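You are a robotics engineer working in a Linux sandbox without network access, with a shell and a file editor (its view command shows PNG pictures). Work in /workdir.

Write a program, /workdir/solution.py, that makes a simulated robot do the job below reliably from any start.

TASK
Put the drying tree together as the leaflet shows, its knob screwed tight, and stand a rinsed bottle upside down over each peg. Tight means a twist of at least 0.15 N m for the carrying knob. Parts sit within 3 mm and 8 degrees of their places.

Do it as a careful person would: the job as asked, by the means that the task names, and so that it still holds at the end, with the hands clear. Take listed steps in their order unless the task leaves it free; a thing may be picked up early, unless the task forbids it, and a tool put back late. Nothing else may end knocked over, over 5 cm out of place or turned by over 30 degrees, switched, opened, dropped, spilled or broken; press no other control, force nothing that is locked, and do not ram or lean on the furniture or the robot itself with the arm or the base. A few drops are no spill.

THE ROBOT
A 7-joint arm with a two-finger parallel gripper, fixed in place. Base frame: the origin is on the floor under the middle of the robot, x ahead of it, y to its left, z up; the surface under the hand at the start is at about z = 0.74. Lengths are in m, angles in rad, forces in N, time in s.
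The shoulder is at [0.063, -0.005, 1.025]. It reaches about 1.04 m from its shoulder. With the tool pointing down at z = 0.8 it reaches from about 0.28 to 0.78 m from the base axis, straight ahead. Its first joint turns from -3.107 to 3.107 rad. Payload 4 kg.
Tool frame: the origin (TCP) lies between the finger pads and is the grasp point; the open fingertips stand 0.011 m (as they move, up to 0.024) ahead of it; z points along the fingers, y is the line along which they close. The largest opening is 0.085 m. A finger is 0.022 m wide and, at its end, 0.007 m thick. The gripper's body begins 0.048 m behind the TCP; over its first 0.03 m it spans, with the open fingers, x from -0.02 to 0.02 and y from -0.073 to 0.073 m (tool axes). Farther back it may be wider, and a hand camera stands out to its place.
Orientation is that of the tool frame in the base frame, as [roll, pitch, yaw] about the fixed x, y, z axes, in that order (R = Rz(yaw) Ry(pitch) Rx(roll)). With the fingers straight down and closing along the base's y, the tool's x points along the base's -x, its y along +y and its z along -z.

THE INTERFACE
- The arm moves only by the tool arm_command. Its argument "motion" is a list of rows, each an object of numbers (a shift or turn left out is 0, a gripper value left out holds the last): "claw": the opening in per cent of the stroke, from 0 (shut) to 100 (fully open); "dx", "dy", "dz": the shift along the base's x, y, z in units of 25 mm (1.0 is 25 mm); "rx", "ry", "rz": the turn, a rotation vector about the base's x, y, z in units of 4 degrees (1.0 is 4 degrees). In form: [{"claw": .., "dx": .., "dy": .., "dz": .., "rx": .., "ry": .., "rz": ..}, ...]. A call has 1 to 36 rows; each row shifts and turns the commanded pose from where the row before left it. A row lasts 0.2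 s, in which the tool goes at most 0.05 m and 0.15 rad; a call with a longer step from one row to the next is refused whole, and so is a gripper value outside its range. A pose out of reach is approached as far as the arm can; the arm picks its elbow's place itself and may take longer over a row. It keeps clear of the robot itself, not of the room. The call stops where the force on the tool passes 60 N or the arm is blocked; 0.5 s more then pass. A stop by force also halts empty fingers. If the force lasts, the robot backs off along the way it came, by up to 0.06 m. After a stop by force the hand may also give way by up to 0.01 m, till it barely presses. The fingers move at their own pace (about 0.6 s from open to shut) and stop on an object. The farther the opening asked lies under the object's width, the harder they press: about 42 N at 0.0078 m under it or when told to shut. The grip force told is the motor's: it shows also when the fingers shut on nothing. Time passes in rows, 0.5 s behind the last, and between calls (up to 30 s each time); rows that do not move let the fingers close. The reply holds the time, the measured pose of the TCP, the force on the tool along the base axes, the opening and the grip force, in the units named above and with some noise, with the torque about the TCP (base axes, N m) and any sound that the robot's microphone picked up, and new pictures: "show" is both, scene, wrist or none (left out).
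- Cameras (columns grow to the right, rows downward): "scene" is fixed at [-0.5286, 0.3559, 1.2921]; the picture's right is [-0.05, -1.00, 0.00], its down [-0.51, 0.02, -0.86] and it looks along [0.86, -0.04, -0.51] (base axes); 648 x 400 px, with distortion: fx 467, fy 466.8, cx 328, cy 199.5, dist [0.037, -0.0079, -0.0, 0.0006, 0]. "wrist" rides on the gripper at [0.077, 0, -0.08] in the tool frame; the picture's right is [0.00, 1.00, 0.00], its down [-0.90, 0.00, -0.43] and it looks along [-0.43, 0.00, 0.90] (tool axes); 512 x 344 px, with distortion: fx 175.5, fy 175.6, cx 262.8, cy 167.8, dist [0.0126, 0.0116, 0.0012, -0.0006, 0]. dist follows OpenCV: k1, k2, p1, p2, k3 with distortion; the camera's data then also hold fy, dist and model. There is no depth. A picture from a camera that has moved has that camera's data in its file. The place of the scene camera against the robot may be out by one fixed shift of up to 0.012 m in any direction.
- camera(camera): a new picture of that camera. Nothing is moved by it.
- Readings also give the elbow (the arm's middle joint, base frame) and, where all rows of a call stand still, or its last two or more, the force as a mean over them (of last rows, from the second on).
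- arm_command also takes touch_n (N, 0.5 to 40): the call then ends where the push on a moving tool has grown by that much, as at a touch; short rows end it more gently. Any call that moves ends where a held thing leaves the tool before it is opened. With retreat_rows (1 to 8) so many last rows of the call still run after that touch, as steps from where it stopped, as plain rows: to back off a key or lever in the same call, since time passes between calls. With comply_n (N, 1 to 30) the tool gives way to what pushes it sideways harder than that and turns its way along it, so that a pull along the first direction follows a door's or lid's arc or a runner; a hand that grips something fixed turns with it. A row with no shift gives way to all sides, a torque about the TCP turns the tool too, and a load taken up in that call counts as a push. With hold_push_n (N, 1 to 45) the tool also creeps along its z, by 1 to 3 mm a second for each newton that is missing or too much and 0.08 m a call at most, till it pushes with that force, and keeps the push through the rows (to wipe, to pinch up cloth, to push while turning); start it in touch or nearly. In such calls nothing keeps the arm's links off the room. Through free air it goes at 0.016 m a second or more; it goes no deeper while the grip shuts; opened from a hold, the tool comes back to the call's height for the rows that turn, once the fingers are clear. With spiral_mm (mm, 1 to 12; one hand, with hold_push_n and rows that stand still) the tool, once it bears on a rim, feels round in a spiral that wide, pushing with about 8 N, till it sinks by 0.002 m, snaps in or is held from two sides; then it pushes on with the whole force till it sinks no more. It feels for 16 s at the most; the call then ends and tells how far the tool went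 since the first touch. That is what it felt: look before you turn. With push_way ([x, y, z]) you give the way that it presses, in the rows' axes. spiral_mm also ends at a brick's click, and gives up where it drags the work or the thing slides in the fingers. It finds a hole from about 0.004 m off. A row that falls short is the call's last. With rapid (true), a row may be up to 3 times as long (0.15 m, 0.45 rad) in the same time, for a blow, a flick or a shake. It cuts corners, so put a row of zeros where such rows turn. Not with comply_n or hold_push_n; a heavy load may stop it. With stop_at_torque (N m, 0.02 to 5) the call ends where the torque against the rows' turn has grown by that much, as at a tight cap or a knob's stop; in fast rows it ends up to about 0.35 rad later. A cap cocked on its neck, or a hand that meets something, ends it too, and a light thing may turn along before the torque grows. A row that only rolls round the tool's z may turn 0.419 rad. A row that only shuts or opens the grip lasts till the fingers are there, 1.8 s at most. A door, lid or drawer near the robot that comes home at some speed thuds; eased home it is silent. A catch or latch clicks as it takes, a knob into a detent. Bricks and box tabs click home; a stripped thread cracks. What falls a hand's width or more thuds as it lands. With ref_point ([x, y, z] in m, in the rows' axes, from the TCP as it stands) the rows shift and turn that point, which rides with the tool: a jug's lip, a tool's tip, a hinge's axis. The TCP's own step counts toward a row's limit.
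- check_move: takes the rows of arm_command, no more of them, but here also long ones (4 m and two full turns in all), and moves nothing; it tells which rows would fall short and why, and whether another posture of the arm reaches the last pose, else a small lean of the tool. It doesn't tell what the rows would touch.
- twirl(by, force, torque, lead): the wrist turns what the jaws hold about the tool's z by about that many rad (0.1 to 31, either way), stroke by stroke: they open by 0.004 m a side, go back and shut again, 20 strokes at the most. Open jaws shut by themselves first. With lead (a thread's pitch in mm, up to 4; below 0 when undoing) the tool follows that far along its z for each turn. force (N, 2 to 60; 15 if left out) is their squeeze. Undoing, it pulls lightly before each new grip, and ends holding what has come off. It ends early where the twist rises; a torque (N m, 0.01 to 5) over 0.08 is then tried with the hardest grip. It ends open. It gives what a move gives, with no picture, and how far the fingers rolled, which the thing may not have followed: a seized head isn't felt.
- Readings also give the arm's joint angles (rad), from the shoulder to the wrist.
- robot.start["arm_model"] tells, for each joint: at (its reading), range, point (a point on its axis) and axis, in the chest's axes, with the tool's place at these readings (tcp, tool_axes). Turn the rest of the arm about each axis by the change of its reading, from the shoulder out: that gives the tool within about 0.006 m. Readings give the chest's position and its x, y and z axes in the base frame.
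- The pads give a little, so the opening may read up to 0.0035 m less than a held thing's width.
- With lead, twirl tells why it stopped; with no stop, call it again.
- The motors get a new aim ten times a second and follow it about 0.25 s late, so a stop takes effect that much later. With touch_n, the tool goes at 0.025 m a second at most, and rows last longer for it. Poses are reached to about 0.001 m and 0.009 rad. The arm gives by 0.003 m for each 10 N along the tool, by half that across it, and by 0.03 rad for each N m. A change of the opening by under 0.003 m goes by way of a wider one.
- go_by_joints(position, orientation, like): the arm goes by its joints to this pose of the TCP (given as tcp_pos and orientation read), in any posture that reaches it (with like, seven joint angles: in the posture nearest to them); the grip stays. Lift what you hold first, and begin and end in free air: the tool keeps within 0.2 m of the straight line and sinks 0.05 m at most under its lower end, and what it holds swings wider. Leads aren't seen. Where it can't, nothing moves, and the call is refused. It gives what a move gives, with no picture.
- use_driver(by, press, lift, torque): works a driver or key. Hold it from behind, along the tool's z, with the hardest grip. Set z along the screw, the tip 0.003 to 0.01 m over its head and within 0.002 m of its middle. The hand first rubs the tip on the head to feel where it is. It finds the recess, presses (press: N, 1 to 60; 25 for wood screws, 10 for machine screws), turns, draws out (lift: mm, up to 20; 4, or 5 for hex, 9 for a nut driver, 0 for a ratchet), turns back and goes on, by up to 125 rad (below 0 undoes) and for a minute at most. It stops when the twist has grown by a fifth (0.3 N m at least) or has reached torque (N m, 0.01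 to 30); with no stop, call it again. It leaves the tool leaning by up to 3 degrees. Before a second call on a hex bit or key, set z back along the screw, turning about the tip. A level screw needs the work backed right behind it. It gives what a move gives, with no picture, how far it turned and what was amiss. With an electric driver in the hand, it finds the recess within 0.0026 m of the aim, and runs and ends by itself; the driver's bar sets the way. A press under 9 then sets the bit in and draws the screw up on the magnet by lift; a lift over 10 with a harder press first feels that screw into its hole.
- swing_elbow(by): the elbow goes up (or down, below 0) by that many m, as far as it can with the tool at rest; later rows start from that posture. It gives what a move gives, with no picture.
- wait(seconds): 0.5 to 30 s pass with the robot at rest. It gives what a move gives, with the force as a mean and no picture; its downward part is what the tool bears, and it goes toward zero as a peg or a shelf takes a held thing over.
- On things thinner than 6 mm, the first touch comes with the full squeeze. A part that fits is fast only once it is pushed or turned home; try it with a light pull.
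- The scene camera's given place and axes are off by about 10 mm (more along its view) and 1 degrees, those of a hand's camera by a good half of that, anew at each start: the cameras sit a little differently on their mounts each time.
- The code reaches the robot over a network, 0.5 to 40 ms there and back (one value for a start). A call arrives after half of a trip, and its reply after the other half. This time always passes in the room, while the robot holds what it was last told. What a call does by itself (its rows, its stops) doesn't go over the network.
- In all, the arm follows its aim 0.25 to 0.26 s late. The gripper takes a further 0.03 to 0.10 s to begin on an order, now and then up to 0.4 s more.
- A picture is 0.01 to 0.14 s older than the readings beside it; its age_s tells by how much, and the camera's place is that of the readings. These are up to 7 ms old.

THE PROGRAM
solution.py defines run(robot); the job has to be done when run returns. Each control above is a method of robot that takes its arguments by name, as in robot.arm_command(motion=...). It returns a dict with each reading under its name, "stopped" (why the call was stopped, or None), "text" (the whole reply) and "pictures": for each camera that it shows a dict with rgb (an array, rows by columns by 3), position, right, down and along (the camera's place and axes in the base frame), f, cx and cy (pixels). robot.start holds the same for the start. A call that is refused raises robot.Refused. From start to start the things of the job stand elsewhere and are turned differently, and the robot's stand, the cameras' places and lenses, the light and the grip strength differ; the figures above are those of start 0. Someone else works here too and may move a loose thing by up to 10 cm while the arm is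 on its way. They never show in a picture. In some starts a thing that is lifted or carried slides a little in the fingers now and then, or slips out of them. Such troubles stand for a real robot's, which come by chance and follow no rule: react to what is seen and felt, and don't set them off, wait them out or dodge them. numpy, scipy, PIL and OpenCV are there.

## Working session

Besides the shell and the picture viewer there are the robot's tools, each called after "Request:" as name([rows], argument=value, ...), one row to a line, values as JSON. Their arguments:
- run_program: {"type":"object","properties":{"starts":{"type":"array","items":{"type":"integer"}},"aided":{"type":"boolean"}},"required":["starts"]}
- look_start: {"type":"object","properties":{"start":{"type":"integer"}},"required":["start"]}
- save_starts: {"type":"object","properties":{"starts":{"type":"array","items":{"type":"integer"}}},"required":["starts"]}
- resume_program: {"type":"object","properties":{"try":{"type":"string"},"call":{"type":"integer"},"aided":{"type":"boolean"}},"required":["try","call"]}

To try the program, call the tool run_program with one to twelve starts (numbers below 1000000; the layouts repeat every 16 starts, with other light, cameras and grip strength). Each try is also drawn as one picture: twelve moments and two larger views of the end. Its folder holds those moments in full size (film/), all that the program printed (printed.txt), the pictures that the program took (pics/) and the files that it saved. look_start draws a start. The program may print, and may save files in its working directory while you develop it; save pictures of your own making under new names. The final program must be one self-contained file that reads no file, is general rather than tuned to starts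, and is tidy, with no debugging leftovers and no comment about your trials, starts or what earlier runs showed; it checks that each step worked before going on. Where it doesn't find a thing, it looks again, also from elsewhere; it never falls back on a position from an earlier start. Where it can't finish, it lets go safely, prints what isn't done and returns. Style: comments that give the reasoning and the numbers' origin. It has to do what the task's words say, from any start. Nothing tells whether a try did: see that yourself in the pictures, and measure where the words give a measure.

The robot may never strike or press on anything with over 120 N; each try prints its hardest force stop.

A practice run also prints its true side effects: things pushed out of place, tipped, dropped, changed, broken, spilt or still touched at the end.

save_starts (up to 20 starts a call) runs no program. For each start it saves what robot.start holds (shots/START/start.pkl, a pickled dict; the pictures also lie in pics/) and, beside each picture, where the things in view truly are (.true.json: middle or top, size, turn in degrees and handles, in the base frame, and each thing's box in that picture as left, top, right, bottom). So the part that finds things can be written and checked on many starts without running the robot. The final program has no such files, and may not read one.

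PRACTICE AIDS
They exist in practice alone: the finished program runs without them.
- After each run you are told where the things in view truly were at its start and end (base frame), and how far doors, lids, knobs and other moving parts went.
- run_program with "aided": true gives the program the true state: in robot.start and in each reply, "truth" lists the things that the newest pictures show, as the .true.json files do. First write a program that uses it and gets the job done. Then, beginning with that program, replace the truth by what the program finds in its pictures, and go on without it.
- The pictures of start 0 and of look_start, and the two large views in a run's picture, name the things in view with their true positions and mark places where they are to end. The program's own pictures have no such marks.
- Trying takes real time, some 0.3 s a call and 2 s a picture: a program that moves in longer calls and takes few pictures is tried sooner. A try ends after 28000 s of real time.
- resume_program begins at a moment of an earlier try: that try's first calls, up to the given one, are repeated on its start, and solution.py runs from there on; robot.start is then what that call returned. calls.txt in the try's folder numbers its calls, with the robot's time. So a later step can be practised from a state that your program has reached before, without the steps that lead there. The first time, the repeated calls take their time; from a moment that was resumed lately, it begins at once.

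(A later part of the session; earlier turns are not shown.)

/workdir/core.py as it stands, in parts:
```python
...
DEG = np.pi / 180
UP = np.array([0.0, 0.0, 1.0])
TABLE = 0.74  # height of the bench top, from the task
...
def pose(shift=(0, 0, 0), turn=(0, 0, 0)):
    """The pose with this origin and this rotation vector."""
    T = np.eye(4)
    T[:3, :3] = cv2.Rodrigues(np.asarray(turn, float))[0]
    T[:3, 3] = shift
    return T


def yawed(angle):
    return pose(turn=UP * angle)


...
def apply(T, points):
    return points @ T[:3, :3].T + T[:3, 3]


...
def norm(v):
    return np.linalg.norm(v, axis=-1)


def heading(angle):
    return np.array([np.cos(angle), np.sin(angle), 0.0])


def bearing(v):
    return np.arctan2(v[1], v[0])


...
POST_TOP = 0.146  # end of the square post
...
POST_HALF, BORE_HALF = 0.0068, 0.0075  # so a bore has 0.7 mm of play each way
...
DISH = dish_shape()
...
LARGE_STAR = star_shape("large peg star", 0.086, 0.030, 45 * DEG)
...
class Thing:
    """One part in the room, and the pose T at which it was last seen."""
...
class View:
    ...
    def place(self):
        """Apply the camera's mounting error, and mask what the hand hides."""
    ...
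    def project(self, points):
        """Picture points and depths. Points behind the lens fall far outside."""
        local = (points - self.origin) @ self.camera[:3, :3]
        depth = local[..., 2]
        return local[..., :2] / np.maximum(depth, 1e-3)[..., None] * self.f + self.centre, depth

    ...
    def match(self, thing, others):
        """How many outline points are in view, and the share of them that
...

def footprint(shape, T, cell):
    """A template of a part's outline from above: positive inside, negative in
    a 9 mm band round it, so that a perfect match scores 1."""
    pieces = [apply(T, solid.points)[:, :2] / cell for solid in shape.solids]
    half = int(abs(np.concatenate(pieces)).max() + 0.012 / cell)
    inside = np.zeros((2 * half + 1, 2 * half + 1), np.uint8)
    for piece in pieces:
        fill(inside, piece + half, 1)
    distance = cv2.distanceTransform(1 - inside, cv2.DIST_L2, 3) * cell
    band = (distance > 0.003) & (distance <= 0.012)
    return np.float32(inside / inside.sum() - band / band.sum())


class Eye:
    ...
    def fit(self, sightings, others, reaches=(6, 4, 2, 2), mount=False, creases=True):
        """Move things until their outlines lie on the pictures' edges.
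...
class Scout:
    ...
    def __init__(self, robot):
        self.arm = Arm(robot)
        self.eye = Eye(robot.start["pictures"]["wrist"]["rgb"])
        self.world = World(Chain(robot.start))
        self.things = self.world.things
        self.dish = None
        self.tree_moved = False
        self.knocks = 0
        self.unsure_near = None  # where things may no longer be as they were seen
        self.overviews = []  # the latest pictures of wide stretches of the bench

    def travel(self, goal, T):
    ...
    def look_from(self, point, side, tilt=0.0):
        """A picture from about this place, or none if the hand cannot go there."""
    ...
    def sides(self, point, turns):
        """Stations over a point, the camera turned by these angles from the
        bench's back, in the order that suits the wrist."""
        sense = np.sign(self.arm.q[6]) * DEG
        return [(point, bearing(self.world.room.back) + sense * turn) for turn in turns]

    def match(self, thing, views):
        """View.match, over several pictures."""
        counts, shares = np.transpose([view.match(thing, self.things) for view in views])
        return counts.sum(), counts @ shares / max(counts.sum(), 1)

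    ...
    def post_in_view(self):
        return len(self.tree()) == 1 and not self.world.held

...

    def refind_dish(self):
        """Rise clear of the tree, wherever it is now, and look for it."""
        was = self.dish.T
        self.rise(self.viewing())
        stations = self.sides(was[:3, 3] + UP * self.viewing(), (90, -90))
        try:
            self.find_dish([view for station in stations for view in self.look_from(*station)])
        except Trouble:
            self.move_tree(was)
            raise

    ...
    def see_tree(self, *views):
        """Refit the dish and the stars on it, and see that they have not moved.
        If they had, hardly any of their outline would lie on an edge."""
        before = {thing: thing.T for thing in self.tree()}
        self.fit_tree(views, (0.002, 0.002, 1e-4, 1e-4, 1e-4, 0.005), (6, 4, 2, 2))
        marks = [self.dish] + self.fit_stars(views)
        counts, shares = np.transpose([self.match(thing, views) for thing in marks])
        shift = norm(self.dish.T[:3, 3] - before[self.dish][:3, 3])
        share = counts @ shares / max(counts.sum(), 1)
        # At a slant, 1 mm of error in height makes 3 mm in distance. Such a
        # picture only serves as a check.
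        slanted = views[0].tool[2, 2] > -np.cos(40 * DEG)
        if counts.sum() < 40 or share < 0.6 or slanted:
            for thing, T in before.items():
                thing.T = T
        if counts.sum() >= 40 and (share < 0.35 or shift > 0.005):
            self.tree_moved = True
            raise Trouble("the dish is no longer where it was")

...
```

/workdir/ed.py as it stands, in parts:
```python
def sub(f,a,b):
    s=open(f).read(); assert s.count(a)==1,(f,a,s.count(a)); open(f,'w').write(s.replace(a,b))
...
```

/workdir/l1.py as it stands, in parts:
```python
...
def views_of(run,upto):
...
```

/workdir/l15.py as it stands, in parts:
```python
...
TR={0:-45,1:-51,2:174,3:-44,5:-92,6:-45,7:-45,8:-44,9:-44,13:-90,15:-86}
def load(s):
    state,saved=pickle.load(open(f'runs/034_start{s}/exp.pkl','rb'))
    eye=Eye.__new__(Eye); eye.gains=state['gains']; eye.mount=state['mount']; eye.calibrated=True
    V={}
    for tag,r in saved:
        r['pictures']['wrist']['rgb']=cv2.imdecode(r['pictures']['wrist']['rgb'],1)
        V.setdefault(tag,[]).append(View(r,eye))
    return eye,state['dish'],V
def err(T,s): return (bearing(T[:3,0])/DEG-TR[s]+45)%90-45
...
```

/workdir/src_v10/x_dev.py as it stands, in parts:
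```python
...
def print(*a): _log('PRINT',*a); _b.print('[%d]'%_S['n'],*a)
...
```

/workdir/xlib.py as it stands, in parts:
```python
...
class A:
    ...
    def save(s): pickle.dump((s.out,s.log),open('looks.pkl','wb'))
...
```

View /workdir/v_l1.png

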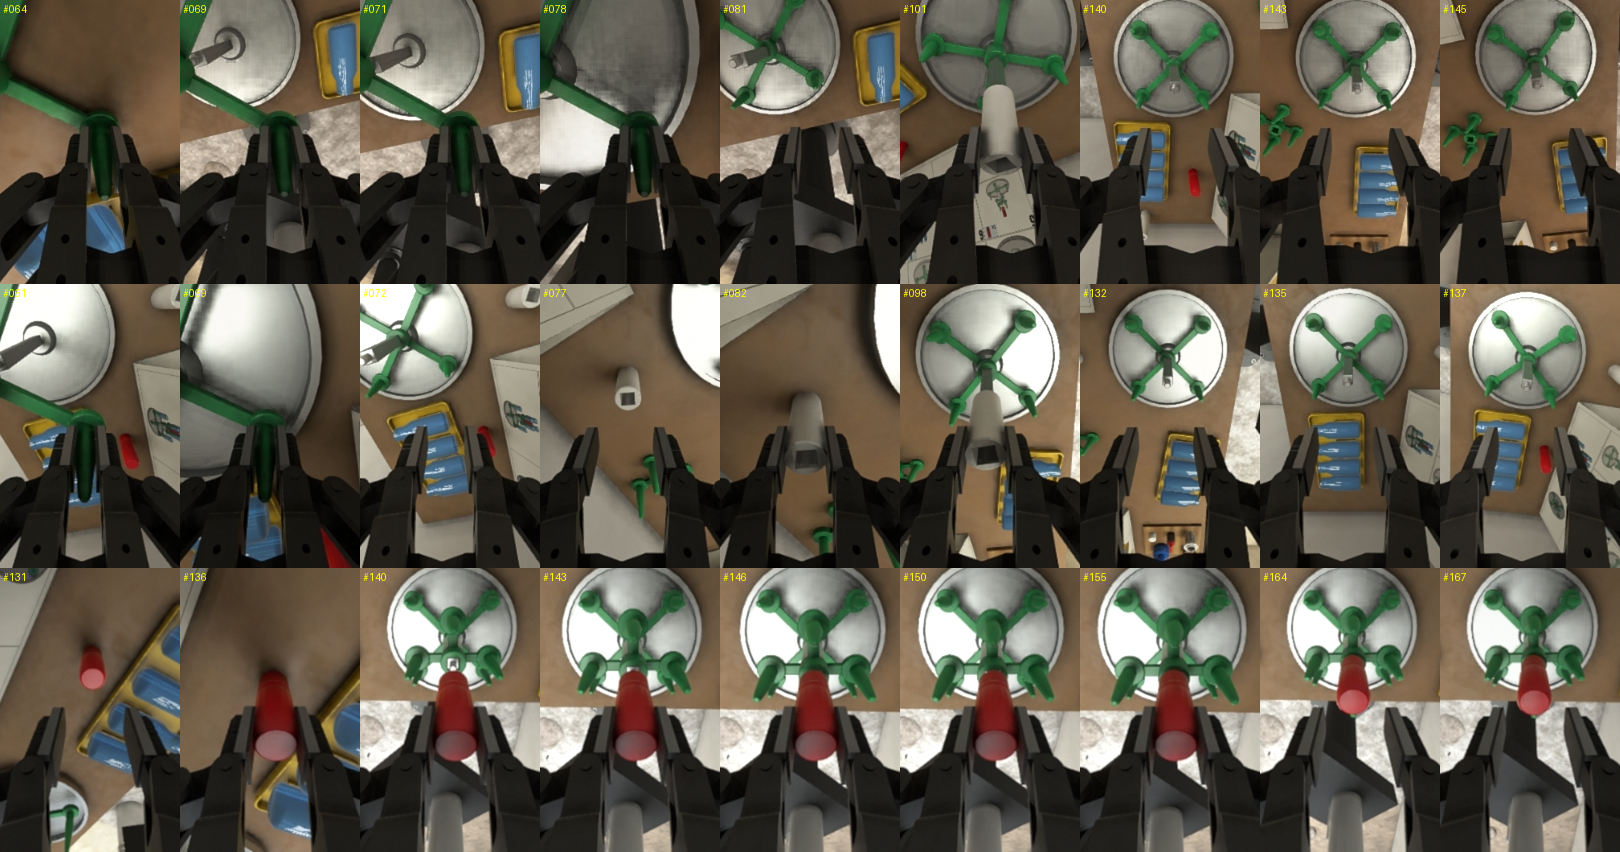

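```bash
cd /workdir; cat > l19.py <<'E'
from l1 import *
T=[]
for run,rng,st,dish in (('036_start684567',(85,130),-101,(.453,.361,-45)),('036_start706789',(77,121),-25,(.416,-.015,-92))):
    V=[v for v in views_of(run,rng[1]) if v.n>=rng[0]]; y0=bearing(V[1].tool[:3,0])/DEG; t=[]
    for v in V:
        y=bearing(v.tool[:3,0])/DEG
        print(v.n,np.round(1e3*(v.tool[:3,3]-(dish[0],dish[1],TABLE)),1),'bore-post %.1f'%((st+y-y0-dish[2]+45)%90-45),'lean %.1f'%(np.arccos(-v.tool[2,2])/DEG))
    for v in V[:4]+V[-3:-1]:
        t.append(cv2.resize(np.clip(v.rgb[130:250,203:323],0,255).astype(np.uint8),None,fx=2.2,fy=2.2,interpolation=cv2.INTER_CUBIC))
    T.append(np.hstack(t))
Image.fromarray(np.vstack(T)).save('v_l1.png')
E
python3 l19.py
```

```text
85 [ 269.7 -387.1  148.4] bore-post 33.8 lean 18.1
91 [ 268.1 -385.5   69.2] bore-post 34.0 lean 17.9
94 [ -1.   -0.9 268.1] bore-post -3.1 lean 10.3
96 [ -1.1  -0.5 240.7] bore-post -2.7 lean 10.9
101 [ -1.6  -0.9 209.4] bore-post -2.5 lean 10.4
107 [ -2.7  -1.  209. ] bore-post -2.9 lean 11.2
111 [ -2.2  -0.7 210.2] bore-post -2.8 lean 10.1
115 [ -2.6  -1.4 209.4] bore-post -2.6 lean 10.5
120 [ -2.   -1.3 208.2] bore-post -2.4 lean 10.1
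125 [ -0.9  -0.7 205.4] bore-post -2.3 lean 10.5
129 [ -0.4  -0.6 206.1] bore-post -2.9 lean 10.7
77 [189.9   3.4 151.1] bore-post -22.5 lean 0.0
82 [189.1   4.1  70.8] bore-post -23.0 lean 0.1
86 [  0.7   1.1 267.7] bore-post 2.3 lean 0.3
88 [ -0.3   0.7 244.8] bore-post -0.2 lean 0.2
94 [  0.4   0.7 214.2] bore-post -0.6 lean 0.5
98 [  0.5   0.1 213.6] bore-post -0.6 lean 0.1
102 [ -0.6   1.7 216.5] bore-post -0.7 lean 0.4
107 [  0.6   0.7 214.3] bore-post -0.7 lean 0.4
111 [  0.7   2.7 216.1] bore-post -0.3 lean 0.3
116 [  0.4   1.7 216. ] bore-post 0.1 lean 0.6
120 [  1.   1. 215.] bore-post 0.1 lean 0.6
```

View /workdir/v_l1.png

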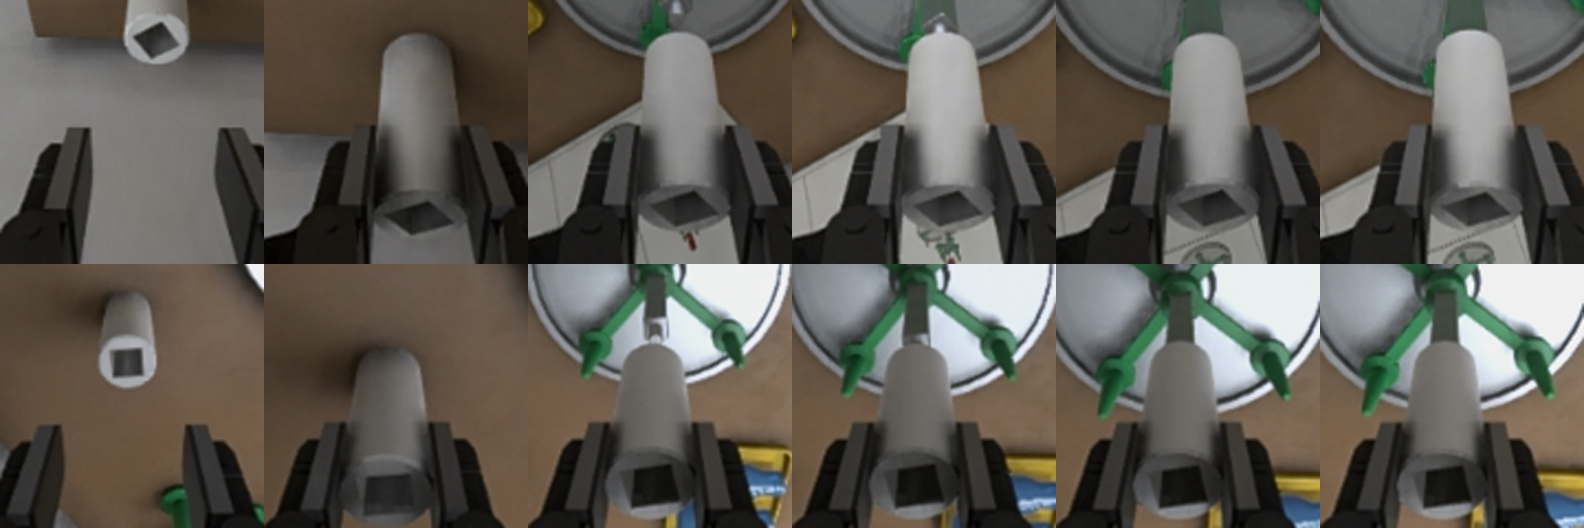

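```bash
cd /workdir; cat > l20.py <<'E'
from l1 import *
V=views_of('036_start640011',260); eye=V[0].eye
dish=Thing(DISH,pose((.431,.361,TABLE),UP*-44*DEG)); C=V[6:12]
eye.fit([(dish,C,(.001,.001,1e-4,1e-4,1e-4,.01))],[dish],(14,10,6,4,3),mount=True,creases=False); eye.calibrated=True
for v in V: v.place()
big=Thing(LARGE_STAR,dish.T@pose(UP*0.022))
for v in V:
    if v.n>=72 and v.match(big,[dish])[0]>80:
        eye.fit([(dish,[v],(.003,.003,1e-4,1e-4,1e-4,.001))],[dish,big],(6,4,2,2),creases=False)
        eye.fit([(big,[v],(.003,.003,1e-4,1e-4,1e-4,.1))],[dish,big],(8,6,4,2,2),creases=False)
        print(v.n,np.round(dish.T[:2,3]*1e3,1),'%.1f'%(bearing(big.T[:3,0])/DEG),'%.2f'%v.match(big,[dish])[1],end=' | ')
E
python3 l20.py; sed -n '/^class Arm/,/def claw/p' src/50_arm.py | head -90
```

```text
73 [430.4 361.3] -43.9 0.99 | 77 [430.8 361.4] -44.7 0.69 | 82 [430.8 361.4] -42.1 0.99 | 87 [430.6 361.3] -43.9 0.96 | 89 [430.8 361.3] -43.9 0.94 | 96 [431.2 361.4] -43.9 0.94 | 100 [430.8 361.5] -44.0 0.98 | 103 [425.6 353.8] -40.8 0.26 | 114 [430.4 361.1] -44.0 0.79 | 116 [430.7 360.8] -44.0 0.82 | 123 [430.6 360.8] -44.0 0.91 | 126 [430.6 361.1] -44.0 0.95 | 131 [429.7 361.9] -43.8 0.35 | 140 [430.9 361.4] -43.9 0.74 | 143 [430.6 361.1] -43.9 0.73 | 146 [430.7 361.3] -44.0 0.73 | 150 [430.7 361.1] -43.9 0.72 | 155 [430.6 360.9] -44.0 0.73 | 164 [430.5 361.2] -43.9 0.75 | 167 [430.8 361.3] -44.0 0.74 | 181 [429.6 358.4] -49.2 0.62 | 198 [429.6 358.4] -48.8 0.98 | 204 [429.6 358.4] -49.1 0.62 | 224 [430.  357.4] -49.0 0.70 | 226 [430.6 356.9] -49.0 0.83 | 232 [429.8 358.6] -48.5 0.58 | 235 [429.5 357.5] -49.3 0.38 | 252 [429.5 357.5] -49.0 0.46 | 254 [429.5 357.5] -48.9 0.62 | class Arm:
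    """The robot's calls, in metres, with the last readings."""

    def __init__(self, robot):
        self.robot = robot
        self.note(robot.start)

    def note(self, reply):
        self.reply, self.T = reply, tool_pose(reply)
        self.q, self.width = np.array(reply["joint angles"]), reply["gripper_width"]
        return reply

    def call(self, name, **arguments):
        try:
            return self.note(getattr(self.robot, name)(**arguments))
        except self.robot.Refused as refusal:
            raise Refusal(f"{name} was refused: {refusal}") from None

    def rows(self, T, step):
        """Equal rows from the measured pose to T."""
        move = difference(self.T, T)
        count = int(min(36, max(norm(move[:3]) / step, norm(move[3:]) / 0.1) + 1))
        units = move / count / np.repeat([0.025, 4 * DEG], 3)
        return [dict(zip(("dx", "dy", "dz", "rx", "ry", "rz"), map(float, units)))] * count

    def line(self, T, step=0.02, **options):
        """Go straight to T. Tells whether the move ran to its end."""
        return not self.call("arm_command", motion=self.rows(T, step), **options)["stopped"]

    def can_reach(self, T):
        return not self.robot.check_move(motion=self.rows(T, 0.04)).get("would fall short")

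    def by_joints(self, T, q):
        angles = Rotation.from_matrix(T[:3, :3]).as_euler("xyz")
        reply = self.call("go_by_joints", position=T[:3, 3].tolist(),
                          orientation=angles.tolist(), like=q.tolist())
        if reply["stopped"]:
            kind = Trouble if "held thing" in reply["stopped"] else Knock
            raise kind(f"stopped on the way: {reply['stopped']}")

    def claw(self, width):
```

```bash
cd /workdir; cat > solution.py <<'E'
def run(robot):
    def tell():
        r=robot.camera(camera="wrist")
        print([(t['name'],t['centre'],[v for k,v in t.items() if 'turn' in k or 'yaw' in k]) for t in r['truth'] if t['name'] in('drip dish','carrying knob')])
    print(robot.start['tcp_pos'],robot.start['orientation'],robot.start['joint angles'])
    for _ in range(5):
        r=robot.twirl(by=31,force=20,torque=0.25,lead=1.25)
        print(r['stopped'],'|',r['text'][:420].replace('\n','; '))
        if abs(r['joint angles'][2])>0.5 and r['gripper_width']>0.026:
            robot.swing_elbow(by=0.3)
        tell()
        if r['stopped']: break
E
```

```text
(no output)
```

Request:
resume_program(try="036_start640011", call=142, aided=true)

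```text
start 640011: the program ran to its end; ended at 467 s after 8 calls; force stops 0; side effects: none; picture: runs/037_start640011/film.png
truly, at the start (base frame, m): drip dish middle [0.431, 0.361, 0.821], turned -44.0 degrees; large peg star middle [0.326, 0.759, 0.771], turned 163.0 degrees; spacer sleeve middle [0.584, 0.443, 0.775], turned 26.0 degrees; small peg star middle [0.502, 0.604, 0.771], turned -127.0 degrees; rinsed bottle middle [0.124, 0.631, 0.764], turned -36.0 degrees; rinsed bottle middle [0.173, 0.596, 0.764], turned -36.0 degrees; rinsed bottle middle [0.222, 0.561, 0.764], turned -36.0 degrees; rinsed bottle middle [0.27, 0.526, 0.764], turned -36.0 degrees; rinsed bottle middle [0.545, 0.155, 0.764], turned -44.0 degrees; rinsed bottle middle [0.588, 0.114, 0.764], turned -44.0 degrees; rinsed bottle middle [0.631, 0.072, 0.764], turned -44.0 degrees; rinsed bottle middle [0.674, 0.03, 0.764], turned -44.0 degrees; carrying knob middle [0.708, 0.162, 0.774], turned 43.0 degrees; bottle tray middle [0.609, 0.093, 0.747], turned -44.0 degrees
truly, at the end (base frame, m): drip dish middle [0.43, 0.361, 0.821], turned -44.0 degrees; large peg star middle [0.43, 0.361, 0.793], turned 46.0 degrees; spacer sleeve middle [0.431, 0.361, 0.827], turned 46.0 degrees; small peg star middle [0.431, 0.361, 0.893], turned -134.0 degrees; rinsed bottle middle [0.124, 0.631, 0.764], turned -36.0 degrees; rinsed bottle middle [0.173, 0.596, 0.764], turned -36.0 degrees; rinsed bottle middle [0.222, 0.561, 0.764], turned -36.0 degrees; rinsed bottle middle [0.27, 0.526, 0.764], turned -36.0 degrees; rinsed bottle middle [0.545, 0.155, 0.764], turned -44.0 degrees; rinsed bottle middle [0.588, 0.114, 0.764], turned -44.0 degrees; rinsed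 bottle middle [0.631, 0.072, 0.764], turned -44.0 degrees; rinsed bottle middle [0.674, 0.03, 0.764], turned -44.0 degrees; carrying knob middle [0.43, 0.361, 0.921], turned 73.0 degrees; bottle tray middle [0.197, 0.578, 0.747], turned -36.0 degrees; bottle tray middle [0.609, 0.093, 0.747], turned -44.0 degrees; drying tree leaflet middle [0.81, 0.308, 0.873], turned -45.0 degrees
[0.4287, 0.3608, 0.9629] [3.135, 0.005, 0.812] [0.757, 0.559, -0.03, 1.367, 0.024, 1.222, 0.021]
None | clock: 345.8; tcp_pos: [0.43, 0.3606, 0.9605]; orientation: [3.135, -0.005, -2.669]; wrist_force: [0.2, 0.4, 0.9]; mean force: [-0.1, -0.11, 0.06]; wrist_torque: [0.0, 0.0, 0.02]; gripper_width: 0.0385; grasp_force: 0.0; joint angles: [1.22, 0.648, 0.806, 1.395, -0.476, 1.304, -3.056]; elbow: [0.155, 0.2396, 1.3577]; chest position: [0.0001, 0.0, 1.0248]; chest axes: [[1.0, 0.0, 0.0], [0.0, 1.0, 0.0], [0.0, 0.0, 1.0]]; fingers r
[('drip dish', [0.43, 0.361, 0.821], [-44.0]), ('carrying knob', [0.43, 0.361, 0.926], [-96.0])]
None | clock: 418.6; tcp_pos: [0.4299, 0.3611, 0.9579]; orientation: [-3.135, 0.01, -2.667]; wrist_force: [-0.8, 0.0, -0.4]; mean force: [0.0, 0.23, 0.28]; wrist_torque: [0.02, -0.02, 0.01]; gripper_width: 0.0385; grasp_force: 0.1; joint angles: [1.239, 0.644, 0.815, 1.412, -0.468, 1.276, -3.061]; elbow: [0.1504, 0.2408, 1.3577]; chest position: [0.0001, 0.0, 1.0248]; chest axes: [[1.0, 0.0, 0.0], [0.0, 1.0, 0.0], [0.0, 0.0, 1.0]]; fin
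[('drip dish', [0.43, 0.361, 0.821], [-44.0]), ('carrying knob', [0.43, 0.361, 0.923], [84.0])]
the twist at the wrist rose to the torque asked for | clock: 466.9; tcp_pos: [0.4306, 0.3613, 0.958]; orientation: [-3.14, -0.015, 0.288]; wrist_force: [0.0, -0.7, -0.6]; mean force: [0.04, -0.08, 0.13]; wrist_torque: [-0.01, -0.01, -0.02]; gripper_width: 0.0385; grasp_force: 0.0; joint angles: [0.796, 0.552, 0.038, 1.396, -0.014, 1.178, -0.469]; elbow: [0.2173, 0.1574, 1.3845]; chest position: [0.0001, 0.0, 1.0248]; chest axes: [[1.0, 0.0, 0.0], [0.0, 1.0, 0.0], [0.0, 0.0, 1.0]]; 
[('drip dish', [0.43, 0.361, 0.821], [-44.0]), ('carrying knob', [0.43, 0.361, 0.921], [73.0])]
```

```bash
cd /workdir; cp final_v10.py solution.py
```

```text
(no output)
```

```bash
cd /workdir; cat > solution.py <<'E'
def run(robot):
    print(robot.start['text'])
    r=robot.camera(camera="wrist")
    print([(t['name'],t['centre'],[v for k,v in t.items() if 'turn' in k or 'yaw' in k]) for t in r['truth'] if t['name'] in('drip dish','carrying knob')])
E
for d in runs/03[2356]_start*; do awk '$4=="twirl"{printf "%.0f ", $2-p} {p=$2} END{printf "| "}' $d/calls.txt; done
```

```text
64 62 67 | 68 61 51 | 65 71 36 | 67 72 38 | 68 61 51 | 65 60 51 | 70 61 51 | 76 72 71 56 | 64 59 64 | 60 72 58 | 64 60 50 | 61 71 51 | 64 60 64 | 68 60 54 | 68 61 55 | 63 73 49 | 64 59 51 | 64 60 50 | 60 72 52 | 66 72 38 | 64 74 69 32 | 65 60 54 | 65 61 67 | 65 72 36 | 66 61 65 | 64 60 66 | 68 60 50 | 70 71 70 55 | 65 72 37 | 61 71 51 | 64 71 38 | 62 71 39 | 60 63 65 | 68 59 50 | 62 72 50 | 66 72 39 | 68 61 52 | 72 72 48 | 69 60 52 | 63 66 78 | 64 59 53 | 68 61 52 | 65 61 66 | 63 71 48 | 64 72 38 | 60 72 52 | 69 60 52 | 68 60 50 | 
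```

Request:
resume_program(try="036_start640011", call=147, aided=true)

```text
start 640011: the program ran to its end; ended at 468 s after 1 calls; force stops 0; side effects: none; picture: runs/038_start640011/film.png
truly, at the start (base frame, m): drip dish middle [0.431, 0.361, 0.821], turned -44.0 degrees; large peg star middle [0.326, 0.759, 0.771], turned 163.0 degrees; spacer sleeve middle [0.584, 0.443, 0.775], turned 26.0 degrees; small peg star middle [0.502, 0.604, 0.771], turned -127.0 degrees; rinsed bottle middle [0.124, 0.631, 0.764], turned -36.0 degrees; rinsed bottle middle [0.173, 0.596, 0.764], turned -36.0 degrees; rinsed bottle middle [0.222, 0.561, 0.764], turned -36.0 degrees; rinsed bottle middle [0.27, 0.526, 0.764], turned -36.0 degrees; rinsed bottle middle [0.545, 0.155, 0.764], turned -44.0 degrees; rinsed bottle middle [0.588, 0.114, 0.764], turned -44.0 degrees; rinsed bottle middle [0.631, 0.072, 0.764], turned -44.0 degrees; rinsed bottle middle [0.674, 0.03, 0.764], turned -44.0 degrees; carrying knob middle [0.708, 0.162, 0.774], turned 43.0 degrees; bottle tray middle [0.609, 0.093, 0.747], turned -44.0 degrees
truly, at the end (base frame, m): drip dish middle [0.43, 0.361, 0.821], turned -44.0 degrees; large peg star middle [0.43, 0.361, 0.793], turned 46.0 degrees; spacer sleeve middle [0.431, 0.361, 0.827], turned 46.0 degrees; small peg star middle [0.431, 0.361, 0.893], turned -134.0 degrees; rinsed bottle middle [0.124, 0.631, 0.764], turned -36.0 degrees; rinsed bottle middle [0.173, 0.596, 0.764], turned -36.0 degrees; rinsed bottle middle [0.222, 0.561, 0.764], turned -36.0 degrees; rinsed bottle middle [0.27, 0.526, 0.764], turned -36.0 degrees; rinsed bottle middle [0.545, 0.155, 0.764], turned -44.0 degrees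; rinsed bottle middle [0.588, 0.114, 0.764], turned -44.0 degrees; rinsed bottle middle [0.631, 0.072, 0.764], turned -44.0 degrees; rinsed bottle middle [0.674, 0.03, 0.764], turned -44.0 degrees; carrying knob middle [0.43, 0.361, 0.921], turned 72.0 degrees; bottle tray middle [0.197, 0.578, 0.747], turned -36.0 degrees; bottle tray middle [0.609, 0.093, 0.747], turned -44.0 degrees; drying tree leaflet middle [0.81, 0.308, 0.873], turned -45.0 degrees
clock: 467.9
tcp_pos: [0.4302, 0.361, 0.9573]
orientation: [3.138, 0.0, 0.271]
wrist_force: [0.6, -0.5, 0.2]
mean force: [-0.05, 0.02, -0.11]
wrist_torque: [0.02, 0.01, 0.02]
gripper_width: 0.0386
grasp_force: 0.0
joint angles: [0.805, 0.562, 0.054, 1.379, -0.028, 1.203, -0.476]
elbow: [0.2221, 0.158, 1.3802]
chest position: [0.0001, 0.0, 1.0248]
chest axes: [[1.0, 0.0, 0.0], [0.0, 1.0, 0.0], [0.0, 0.0, 1.0]]
fingers rolled: 6.283
strokes: 5
stopped: the twist at the wrist rose to the torque asked for
[('drip dish', [0.43, 0.361, 0.821], [-44.0]), ('carrying knob', [0.43, 0.361, 0.921], [72.0])]
```

```bash
cd /workdir; cp final_v10.py solution.py
```

```text
(no output)
```

```bash
cd /workdir; cat > l21.py <<'E'
import numpy as np,io,contextlib
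A={}
for f in ('m32.py','m33.py','m35.py','m36.py'):
    g={}
    with contextlib.redirect_stdout(io.StringIO()): exec(open(f).read(),g)
    A.update({(f[1:3],k):v for k,v in g['D'].items()})
w=g['w']
if __name__=='__main__':
    X=np.array([(s%16,w(L[2]-d[2]),w(S[2]-d[2]) if S else np.nan,w(M[2]-d[2])) for (r,s),(d,L,S,M,*_) in A.items()])
    Y=X[~np.isnan(X).any(1),1:]; print(Y.mean(0).round(2)); print(np.cov(Y.T).round(2))
    for k in range(16): print(k,[tuple(int(a) if a==a else 9 for a in x[1:]) for x in X if x[0]==k])
E
python3 l21.py; sed -n '/^def grips/,/^class World/p' src/60_plan.py | head -70
```

```text
[0.56 0.16 0.42]
[[1.03 0.64 0.58]
 [0.64 0.91 0.61]
 [0.58 0.61 0.75]]
0 [(0, -1, 1), (2, 1, 2), (2, 2, 2)]
1 [(-1, -1, -1), (0, 0, 0), (0, 0, 0)]
2 [(0, -1, 0), (0, 0, 0), (1, 2, 2), (1, 2, 1)]
3 [(1, 0, 1), (0, -1, -1), (1, 9, 2)]
4 [(2, 1, 0), (1, 0, 0), (0, -1, 0), (0, 0, 0)]
5 [(1, 1, 1), (0, 1, 1), (1, 1, 1), (1, 0, 0)]
6 [(1, 1, 1), (0, 0, 0), (0, 0, 0)]
7 [(0, 0, 0), (0, -1, 0), (-1, 0, 1)]
8 [(-1, 9, -1), (0, -2, -1)]
9 [(1, 0, 0), (1, 1, 2), (4, 2, 2)]
10 [(1, 0, 1), (1, 0, 1)]
11 [(1, 1, 1), (0, -1, 0)]
12 [(1, 0, 1), (1, -1, 0), (1, 0, 0)]
13 [(-1, -1, -1), (1, 1, 0), (-2, -1, -1)]
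14 [(2, 1, 1), (1, 1, 1), (0, 0, -1)]
15 [(0, 9, 0), (1, 0, 1), (-1, 0, 0)]
def grips(thing):
    """The grips by which a part can be put into the tree, and their costs."""
    shape = thing.shape
    if thing.lies():
        # The fingers come from above, slanted toward the end that goes down,
        # so that the hand need not lie level to stand the part up.
        down = bearing(-thing.T[2, :3])
        ways = [(down + roll * DEG, slant * DEG, abs(roll) / 40 + (slant - 55) / 60)
                for roll in (0, -15, 15) for slant in (55, 62, 70, 80, 90)]
    else:
        # A knob that is held askew has to be taken anew before it is turned.
        ways = [(side * DEG, slant * DEG, slant / 40 + 0.5 * (slant > 0 and shape is KNOB))
                for side in range(0, 360, 15) for slant in (0, 10, 20, 30)]
    poses, costs = [], []
    for point, (side, slant, cost), twist in itertools.product(shape.grips, ways, (0, np.pi)):
        # 8 mm under a bottle's axis, the tips are still over a tray's 14 mm rim.
        T = grip_pose(point, shape.width, side, slant, twist, 0.008)
        if np.dot(T[:2, 0], point[:2]) <= 0:  # a star's hub is on the camera's side
            poses.append(T)
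            # From behind a bottle the camera sees little of how it sits.
            costs.append(cost + 1.5 * (thing.lies() and T[2, 0] > 0))
    return Grip(np.array(poses), shape.width, FINGER_GAP, False), np.array(costs)


def makeshift_grips(thing):
    """Kinds of grips, with their costs, that only get a fallen part out of a
    tight place. It may have rolled against something, so that no finger fits
    beside it: then a bottle is taken by its neck, and the others end to end."""
    shape, ends = thing.shape, UP * length(thing.shape)
    if shape is BOTTLE:
        kinds = [(np.outer((0.5, 0.7, 0.9), ends), shape.width, 0.004, 0),
                 ([UP * 0.006], NECK, 0.0035, 0)]
    elif shape.paint == "green":
        kinds = [(shape.grips, shape.width, 0.004, 0)]
    else:
        kinds = [(np.outer((0.2, 0.5, 0.8), ends), shape.width, 0.005, 0),
                 ([ends / 2], ends[2], 0.007, 90)]
    for points, width, gap, twist in kinds:
        ways = itertools.product(points, range(0, 360, 15), [90] if twist else range(0, 181, 15),
                                 (twist, twist + 180))
        poses = np.array([grip_pose(point, width, *np.multiply(angles, DEG), 0.005)
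                          for point, *angles in ways])
        slants = np.arccos(np.clip(-(thing.T @ poses)[:, 2, 2], -1, 1)) / DEG
        if slants.min() < 50:
            yield Grip(poses[slants < 50], width, gap, True), slants[slants < 50] / 40


class World:
```

```bash
cd /workdir; cat > l22.py <<'E'
from l15 import *
def sharp(T,height,views,half=0.0068,tl=0.0052,band=0.0018,span=4,per=False,power=2):
    n,t=np.meshgrid(np.arange(half-band,half+band,0.0001),np.arange(-tl,tl+1e-6,0.0002))
    side=np.dstack([n,t,n*0+height]); A=np.arange(-span,span+.01,0.1)*DEG; S=np.zeros((len(views),4,len(A)))
    for i,v in enumerate(views):
        grey=v.rgb.mean(2)
        for k in range(4):
            for j,a in enumerate(A):
                q=v.project(apply(T@yawed(a+k*90*DEG),side))[0]
                S[i,k,j]=np.sum(abs(np.diff(cv2.remap(grey,np.float32(q),None,cv2.INTER_CUBIC).mean(0)))**power)
    return A,S
def peak(A,s):
    s=gaussian_filter1d(s,4,mode='nearest'); return A[s.argmax()]
def one(s):
    eye,T,V=load(s); e0=err(T,s); row=[e0]
    for tag in ('circle','close0','close30'):
        A,S=sharp(T,POST_TOP,V[tag][:4],span=6)
        row+=[e0+peak(A,S.sum((0,1)))/DEG, e0+peak(A,(S/S.max(2,keepdims=True)).sum((0,1)))/DEG,e0+peak(A,np.sqrt(S).sum((0,1)))/DEG]
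    return row
if __name__=='__main__':
    from multiprocessing import Pool
    with Pool(2) as p: R=np.array(p.map(one,TR))
    np.set_printoptions(precision=2,suppress=True,linewidth=200); print(np.c_[list(TR),R]); print(R.mean(0),R.std(0))
E
time python3 l22.py
```

```text
[[ 0.   -0.19  0.41 -0.79  0.11  0.71  0.61  0.61  0.61  1.01  0.81]
 [ 1.   -0.4  -1.3  -2.9  -1.4   0.5   0.1   0.3   0.6   0.7   0.6 ]
 [ 2.   -0.3  -0.   -0.4  -0.1   1.3   0.8   1.1   1.2   1.3   1.2 ]
 [ 3.   -0.24  1.06  1.26  0.86  0.46  0.46  0.46  0.86  0.66  0.76]
 [ 5.    1.37 -4.23  2.97 -1.63  0.37  0.17  0.37 -0.23  1.27  0.77]
 [ 6.    0.92  0.92  1.12  0.72  0.22 -0.18  0.12  1.22  0.32  0.62]
 [ 7.   -0.41 -0.21 -0.31 -0.11  0.79  0.59  0.69  0.49  0.59  0.49]
 [ 8.   -0.01  0.39  2.49  0.89  0.49  0.29  0.39 -0.31  0.59  0.09]
 [ 9.    0.03  0.23  0.23  0.13  0.53  0.23  0.43  0.93  0.23  0.73]
 [13.   -0.87 -0.17 -1.37 -0.47  0.13 -0.07  0.03  0.33  0.33  0.33]
 [15.    1.06  0.76 -4.94 -0.34  1.06  0.76  0.96  1.16  0.46  0.96]]
[ 0.09 -0.2  -0.24 -0.12  0.6   0.34  0.5   0.62  0.68  0.67] [0.68 1.42 2.19 0.79 0.33 0.31 0.31 0.51 0.35 0.28]
real	0m22.214s
user	0m37.216s
sys	0m2.037s
```

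```bash
cd /workdir; cat > l23.py <<'E'
from l22 import *
def one(s):
    eye,T,V=load(s); e0=err(T,s); out=[]
    T0=T@yawed(-e0*DEG)
    for tag in ('close0','close30'):
        A,S=sharp(T0,POST_TOP,V[tag],span=5)
        for i,v in enumerate(V[tag]):
            for k in range(4):
                rel=(bearing((T0@yawed(k*90*DEG))[:3,0])-bearing(v.tool[:3,0]))/DEG%360
                out.append((tag=='close30',rel,peak(A,S[i,k])/DEG,S[i,k].max()/S.max()))
    x,y=np.meshgrid(*[np.arange(-0.01,0.01,0.00005)]*2)
    flat=np.mean([cv2.remap(v.rgb,np.float32(v.project(apply(T0,np.dstack([x,-y,x*0+POST_TOP])))[0]),None,cv2.INTER_CUBIC) for v in V['close0']],0)
    return out,np.clip(flat,0,255).astype(np.uint8)
if __name__=='__main__':
    from multiprocessing import Pool
    from PIL import Image
    with Pool(2) as p: R=p.map(one,TR)
    O=np.concatenate([r[0] for r in R])
    for c in (0,1):
        print([(a,round(float(np.median(O[(O[:,0]==c)&(abs((O[:,1]-a+180)%360-180)<22.5),2])),2)) for a in range(0,360,45)])
    Image.fromarray(np.hstack([R[i][1] for i in (0,3,5,7)])).save('v_l1.png')
E
python3 l23.py
```

```text
[(0, 0.5), (45, 0.4), (90, 0.6), (135, 0.7), (180, 0.7), (225, 0.5), (270, 0.15), (315, -0.3)]
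[(0, 1.35), (45, 1.3), (90, 0.05), (135, -2.0), (180, 1.0), (225, 4.15), (270, 0.6), (315, -3.7)]
```

View /workdir/v_l1.png

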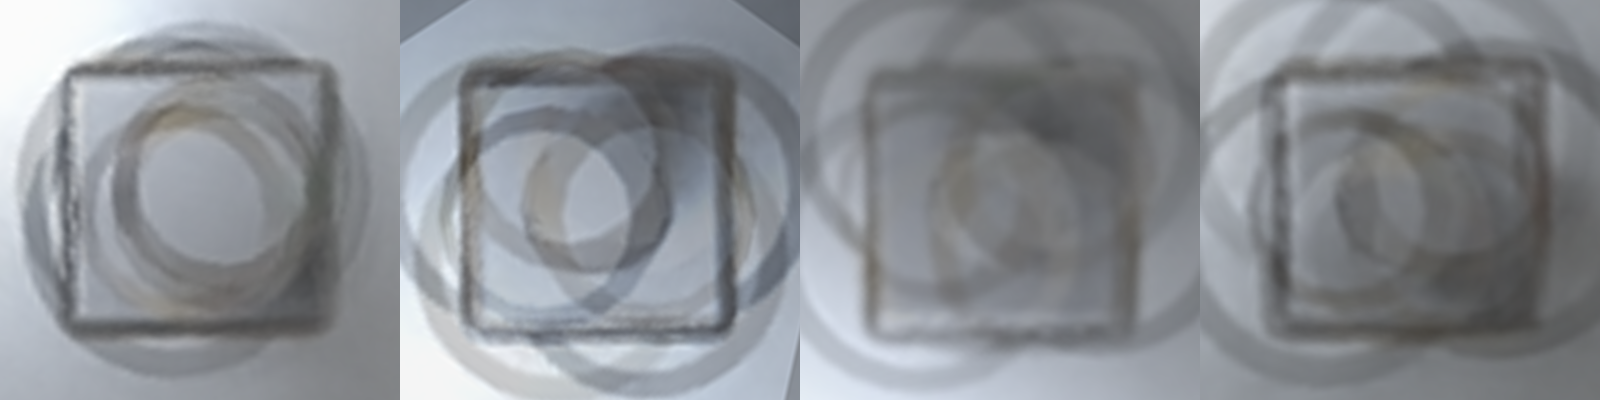

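```bash
cd /workdir; cat > p2.py <<'E'
from ed import *
sub(E,"def footprint(shape, T, cell):",'''def trued(T, views):
    """The dish's pose T, turned by a few degrees to suit close pictures of the
    post's end. Averaged along its length, a side of the square is steepest at
    the true angle. With 45 px to a side that is good to about 0.2 degrees."""
    across, along = np.meshgrid(np.arange(-0.0018, 0.0018, 1e-4), np.arange(-0.005, 0.005, 2e-4))
    side = np.dstack([POST_HALF + across, along, across * 0 + POST_TOP])
    angles = np.arange(-5, 5, 0.1) * DEG
    steepness = np.zeros(len(angles))
    for view, k, i in itertools.product(views, range(4), range(len(angles))):
        q = view.project(apply(T @ yawed(angles[i] + k * 90 * DEG), side))[0]
        strip = cv2.remap(view.rgb, np.float32(q), None, cv2.INTER_CUBIC)
        steepness[i] += norm(np.diff(strip.mean((0, 2))))
    return T @ yawed(angles[gaussian_filter1d(steepness, 4).argmax()])


def footprint(shape, T, cell):''')
sub(S,'''                    self.tree_moved = False
                    return views
''','''                    self.tree_moved = False
                    if self.post_in_view():
                        self.measure_post()
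                    return views
''')
sub(S,'''    def refind_dish(self):''','''    def measure_post(self):
        """Each degree of error in the post's turn moves the outer pegs by
        1.5 mm. So look straight down on its end, from 60 mm over it: the
        camera is 77 mm out from the TCP and 80 mm behind it."""
        stations = self.sides(apply(self.dish.T, UP * (POST_TOP - 0.02)), (101, 34, -34, -101))
        views = [view for point, side in stations
                 for view in self.look_from(point - 0.077 * heading(side), side)]
        if len(views) >= 3:
            self.dish.T = trued(self.dish.T, views)

    def refind_dish(self):''')
sub(S,"(0.002, 0.002, 1e-4, 1e-4, 1e-4, 0.005), (6, 4, 2, 2))","(0.002, 0.002, 1e-4, 1e-4, 1e-4, 1e-4), (6, 4, 2, 2))")
E
python3 p2.py; python3 build.py; cat build.py; sed -n '/^def grip_pose/,/^def grips/p;/^def hand_pose/,/^$/p;/^def opening/,/^$/p' src/*.py; sed -n '/    def choose/,/    def route/p' src/60_plan.py; python3 - <<'E'
import json,glob
j=json.load(open(glob.glob('shots/*/pics/*.true.json')[0])); j=j if isinstance(j,list) else j['things']
print([u for u in j if 'star' in u['name']])
E
```

```text
import glob,sys
s=''.join(open(f).read() for f in sorted(glob.glob('/workdir/src/[0-8]*.py')))
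s=s.rstrip('\n')+'\n'
open('/workdir/core.py','w').write(s)
if len(sys.argv)>1:
    open('/workdir/solution.py','w').write(s+(open('/workdir/src/'+sys.argv[1]).read() if sys.argv[1]!='final' else ''))
def hand_pose(point, side, tilt=0.0):
    """Fingers down, camera toward the bearing side, then the fingers swung
    toward that side by tilt."""
    return pose(point, UP * side) @ pose(turn=(0, -tilt, 0)) @ np.diag([1.0, -1, -1, 1])

def opening(grip):
    return grip.width + 2 * grip.gap

def grip_pose(point, width, side, slant, twist, depth):
    """Slanted from a part's axis toward a side, and twisted about the fingers.
    Coming along the axis, their tips go 12 mm past the point; coming across
    it, a corner of each (they are 22 mm wide) goes depth past the axis."""
    across = 45 * DEG < slant < 135 * DEG
    past = (depth - 0.011 * abs(np.cos(slant))) / np.sin(slant) if across else 0.012
    return hand_pose(point, side, slant) @ pose(UP * (past - fingertip(width)), UP * twist)


def grips(thing):
    def choose(self, poses, rise, width, q_now, costs=0.0):
        """The best of these tool poses to come down on from rise above it:
        its number, and the posture at the top."""
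        for swing in SWINGS if len(poses) else ():
            q, cost = self.columns(poses, rise, swing)
            cost += costs + 0.1 * np.nan_to_num(abs(q[:, -1] - q_now).max(1))
            best = (np.inf,)
            for i in np.argsort(cost):
                if cost[i] >= best[0]:
                    break
                best = min(best, (cost[i] + self.crowding(q[i], width), i))
            if len(best) > 1:
                return best[1], q[best[1], -1]
        raise Refusal("no free pose within reach")

    def plan(self, thing, grip, costs, hover, seats, rise):
        """The best of these grips with which a thing can also be brought to
        one of the seats, and the posture over it."""
        width = opening(grip)
        # A makeshift grip may all but brush what lies beside the part.
        least = 0.002 if grip.makeshift else 0.007
        puts = seats[None] @ grip.pose[:, None]
        for swing in SWINGS:
            q_take, take = self.columns(thing.T @ grip.pose, hover, swing)
            for i in np.nonzero(take < np.inf)[0]:
                take[i] += costs[i] + self.crowding(q_take[i], width, least)
            # Pairs of a grip and a seat; fingers that point upward are of no
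            # use. Many pairs are all but alike, so a sample of them will do.
            pairs = np.argwhere((take[:, None] < np.inf) & (puts[..., 2, 2] < 0.1))
            which, seat = self.dice.permutation(pairs)[:3000].T
            with suppress(Refusal):
                k, _ = self.choose(puts[which, seat], rise, width, q_take[which, -1], take[which])
                return grip._replace(pose=grip.pose[which[k]]), q_take[which[k], -1]
        raise Refusal(f"no way to grip the {thing.shape.name}")

    def escapes(self, q):
        """Postures near q that may lead out of a tight place; straight up, too."""
        T = self.chain.forward(q[None])[0][0]
        raised = self.chain.solve(np.array([shifted(T, UP * z) for z in (0.06, 0.13)]), q[2])
        return [near for near in (*raised, *(q + ESCAPES)) if abs(near - q).max() < 0.8]

    def route(self, start, goal, width):
[{'name': 'large peg star', 'centre': [0.283, 0.683, 0.771], 'size': [0.153, 0.153, 0.062], 'yaw': -132.0, 'tilt': 0, 'foot_top_z': [0.74, 0.802], 'box': [483, 49, 545, 116]}, {'name': 'small peg star', 'centre': [0.429, 0.576, 0.771], 'size': [0.119, 0.119, 0.062], 'yaw': -131.0, 'tilt': 0, 'foot_top_z': [0.74, 0.802], 'box': [419, 113, 506, 161]}]
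```

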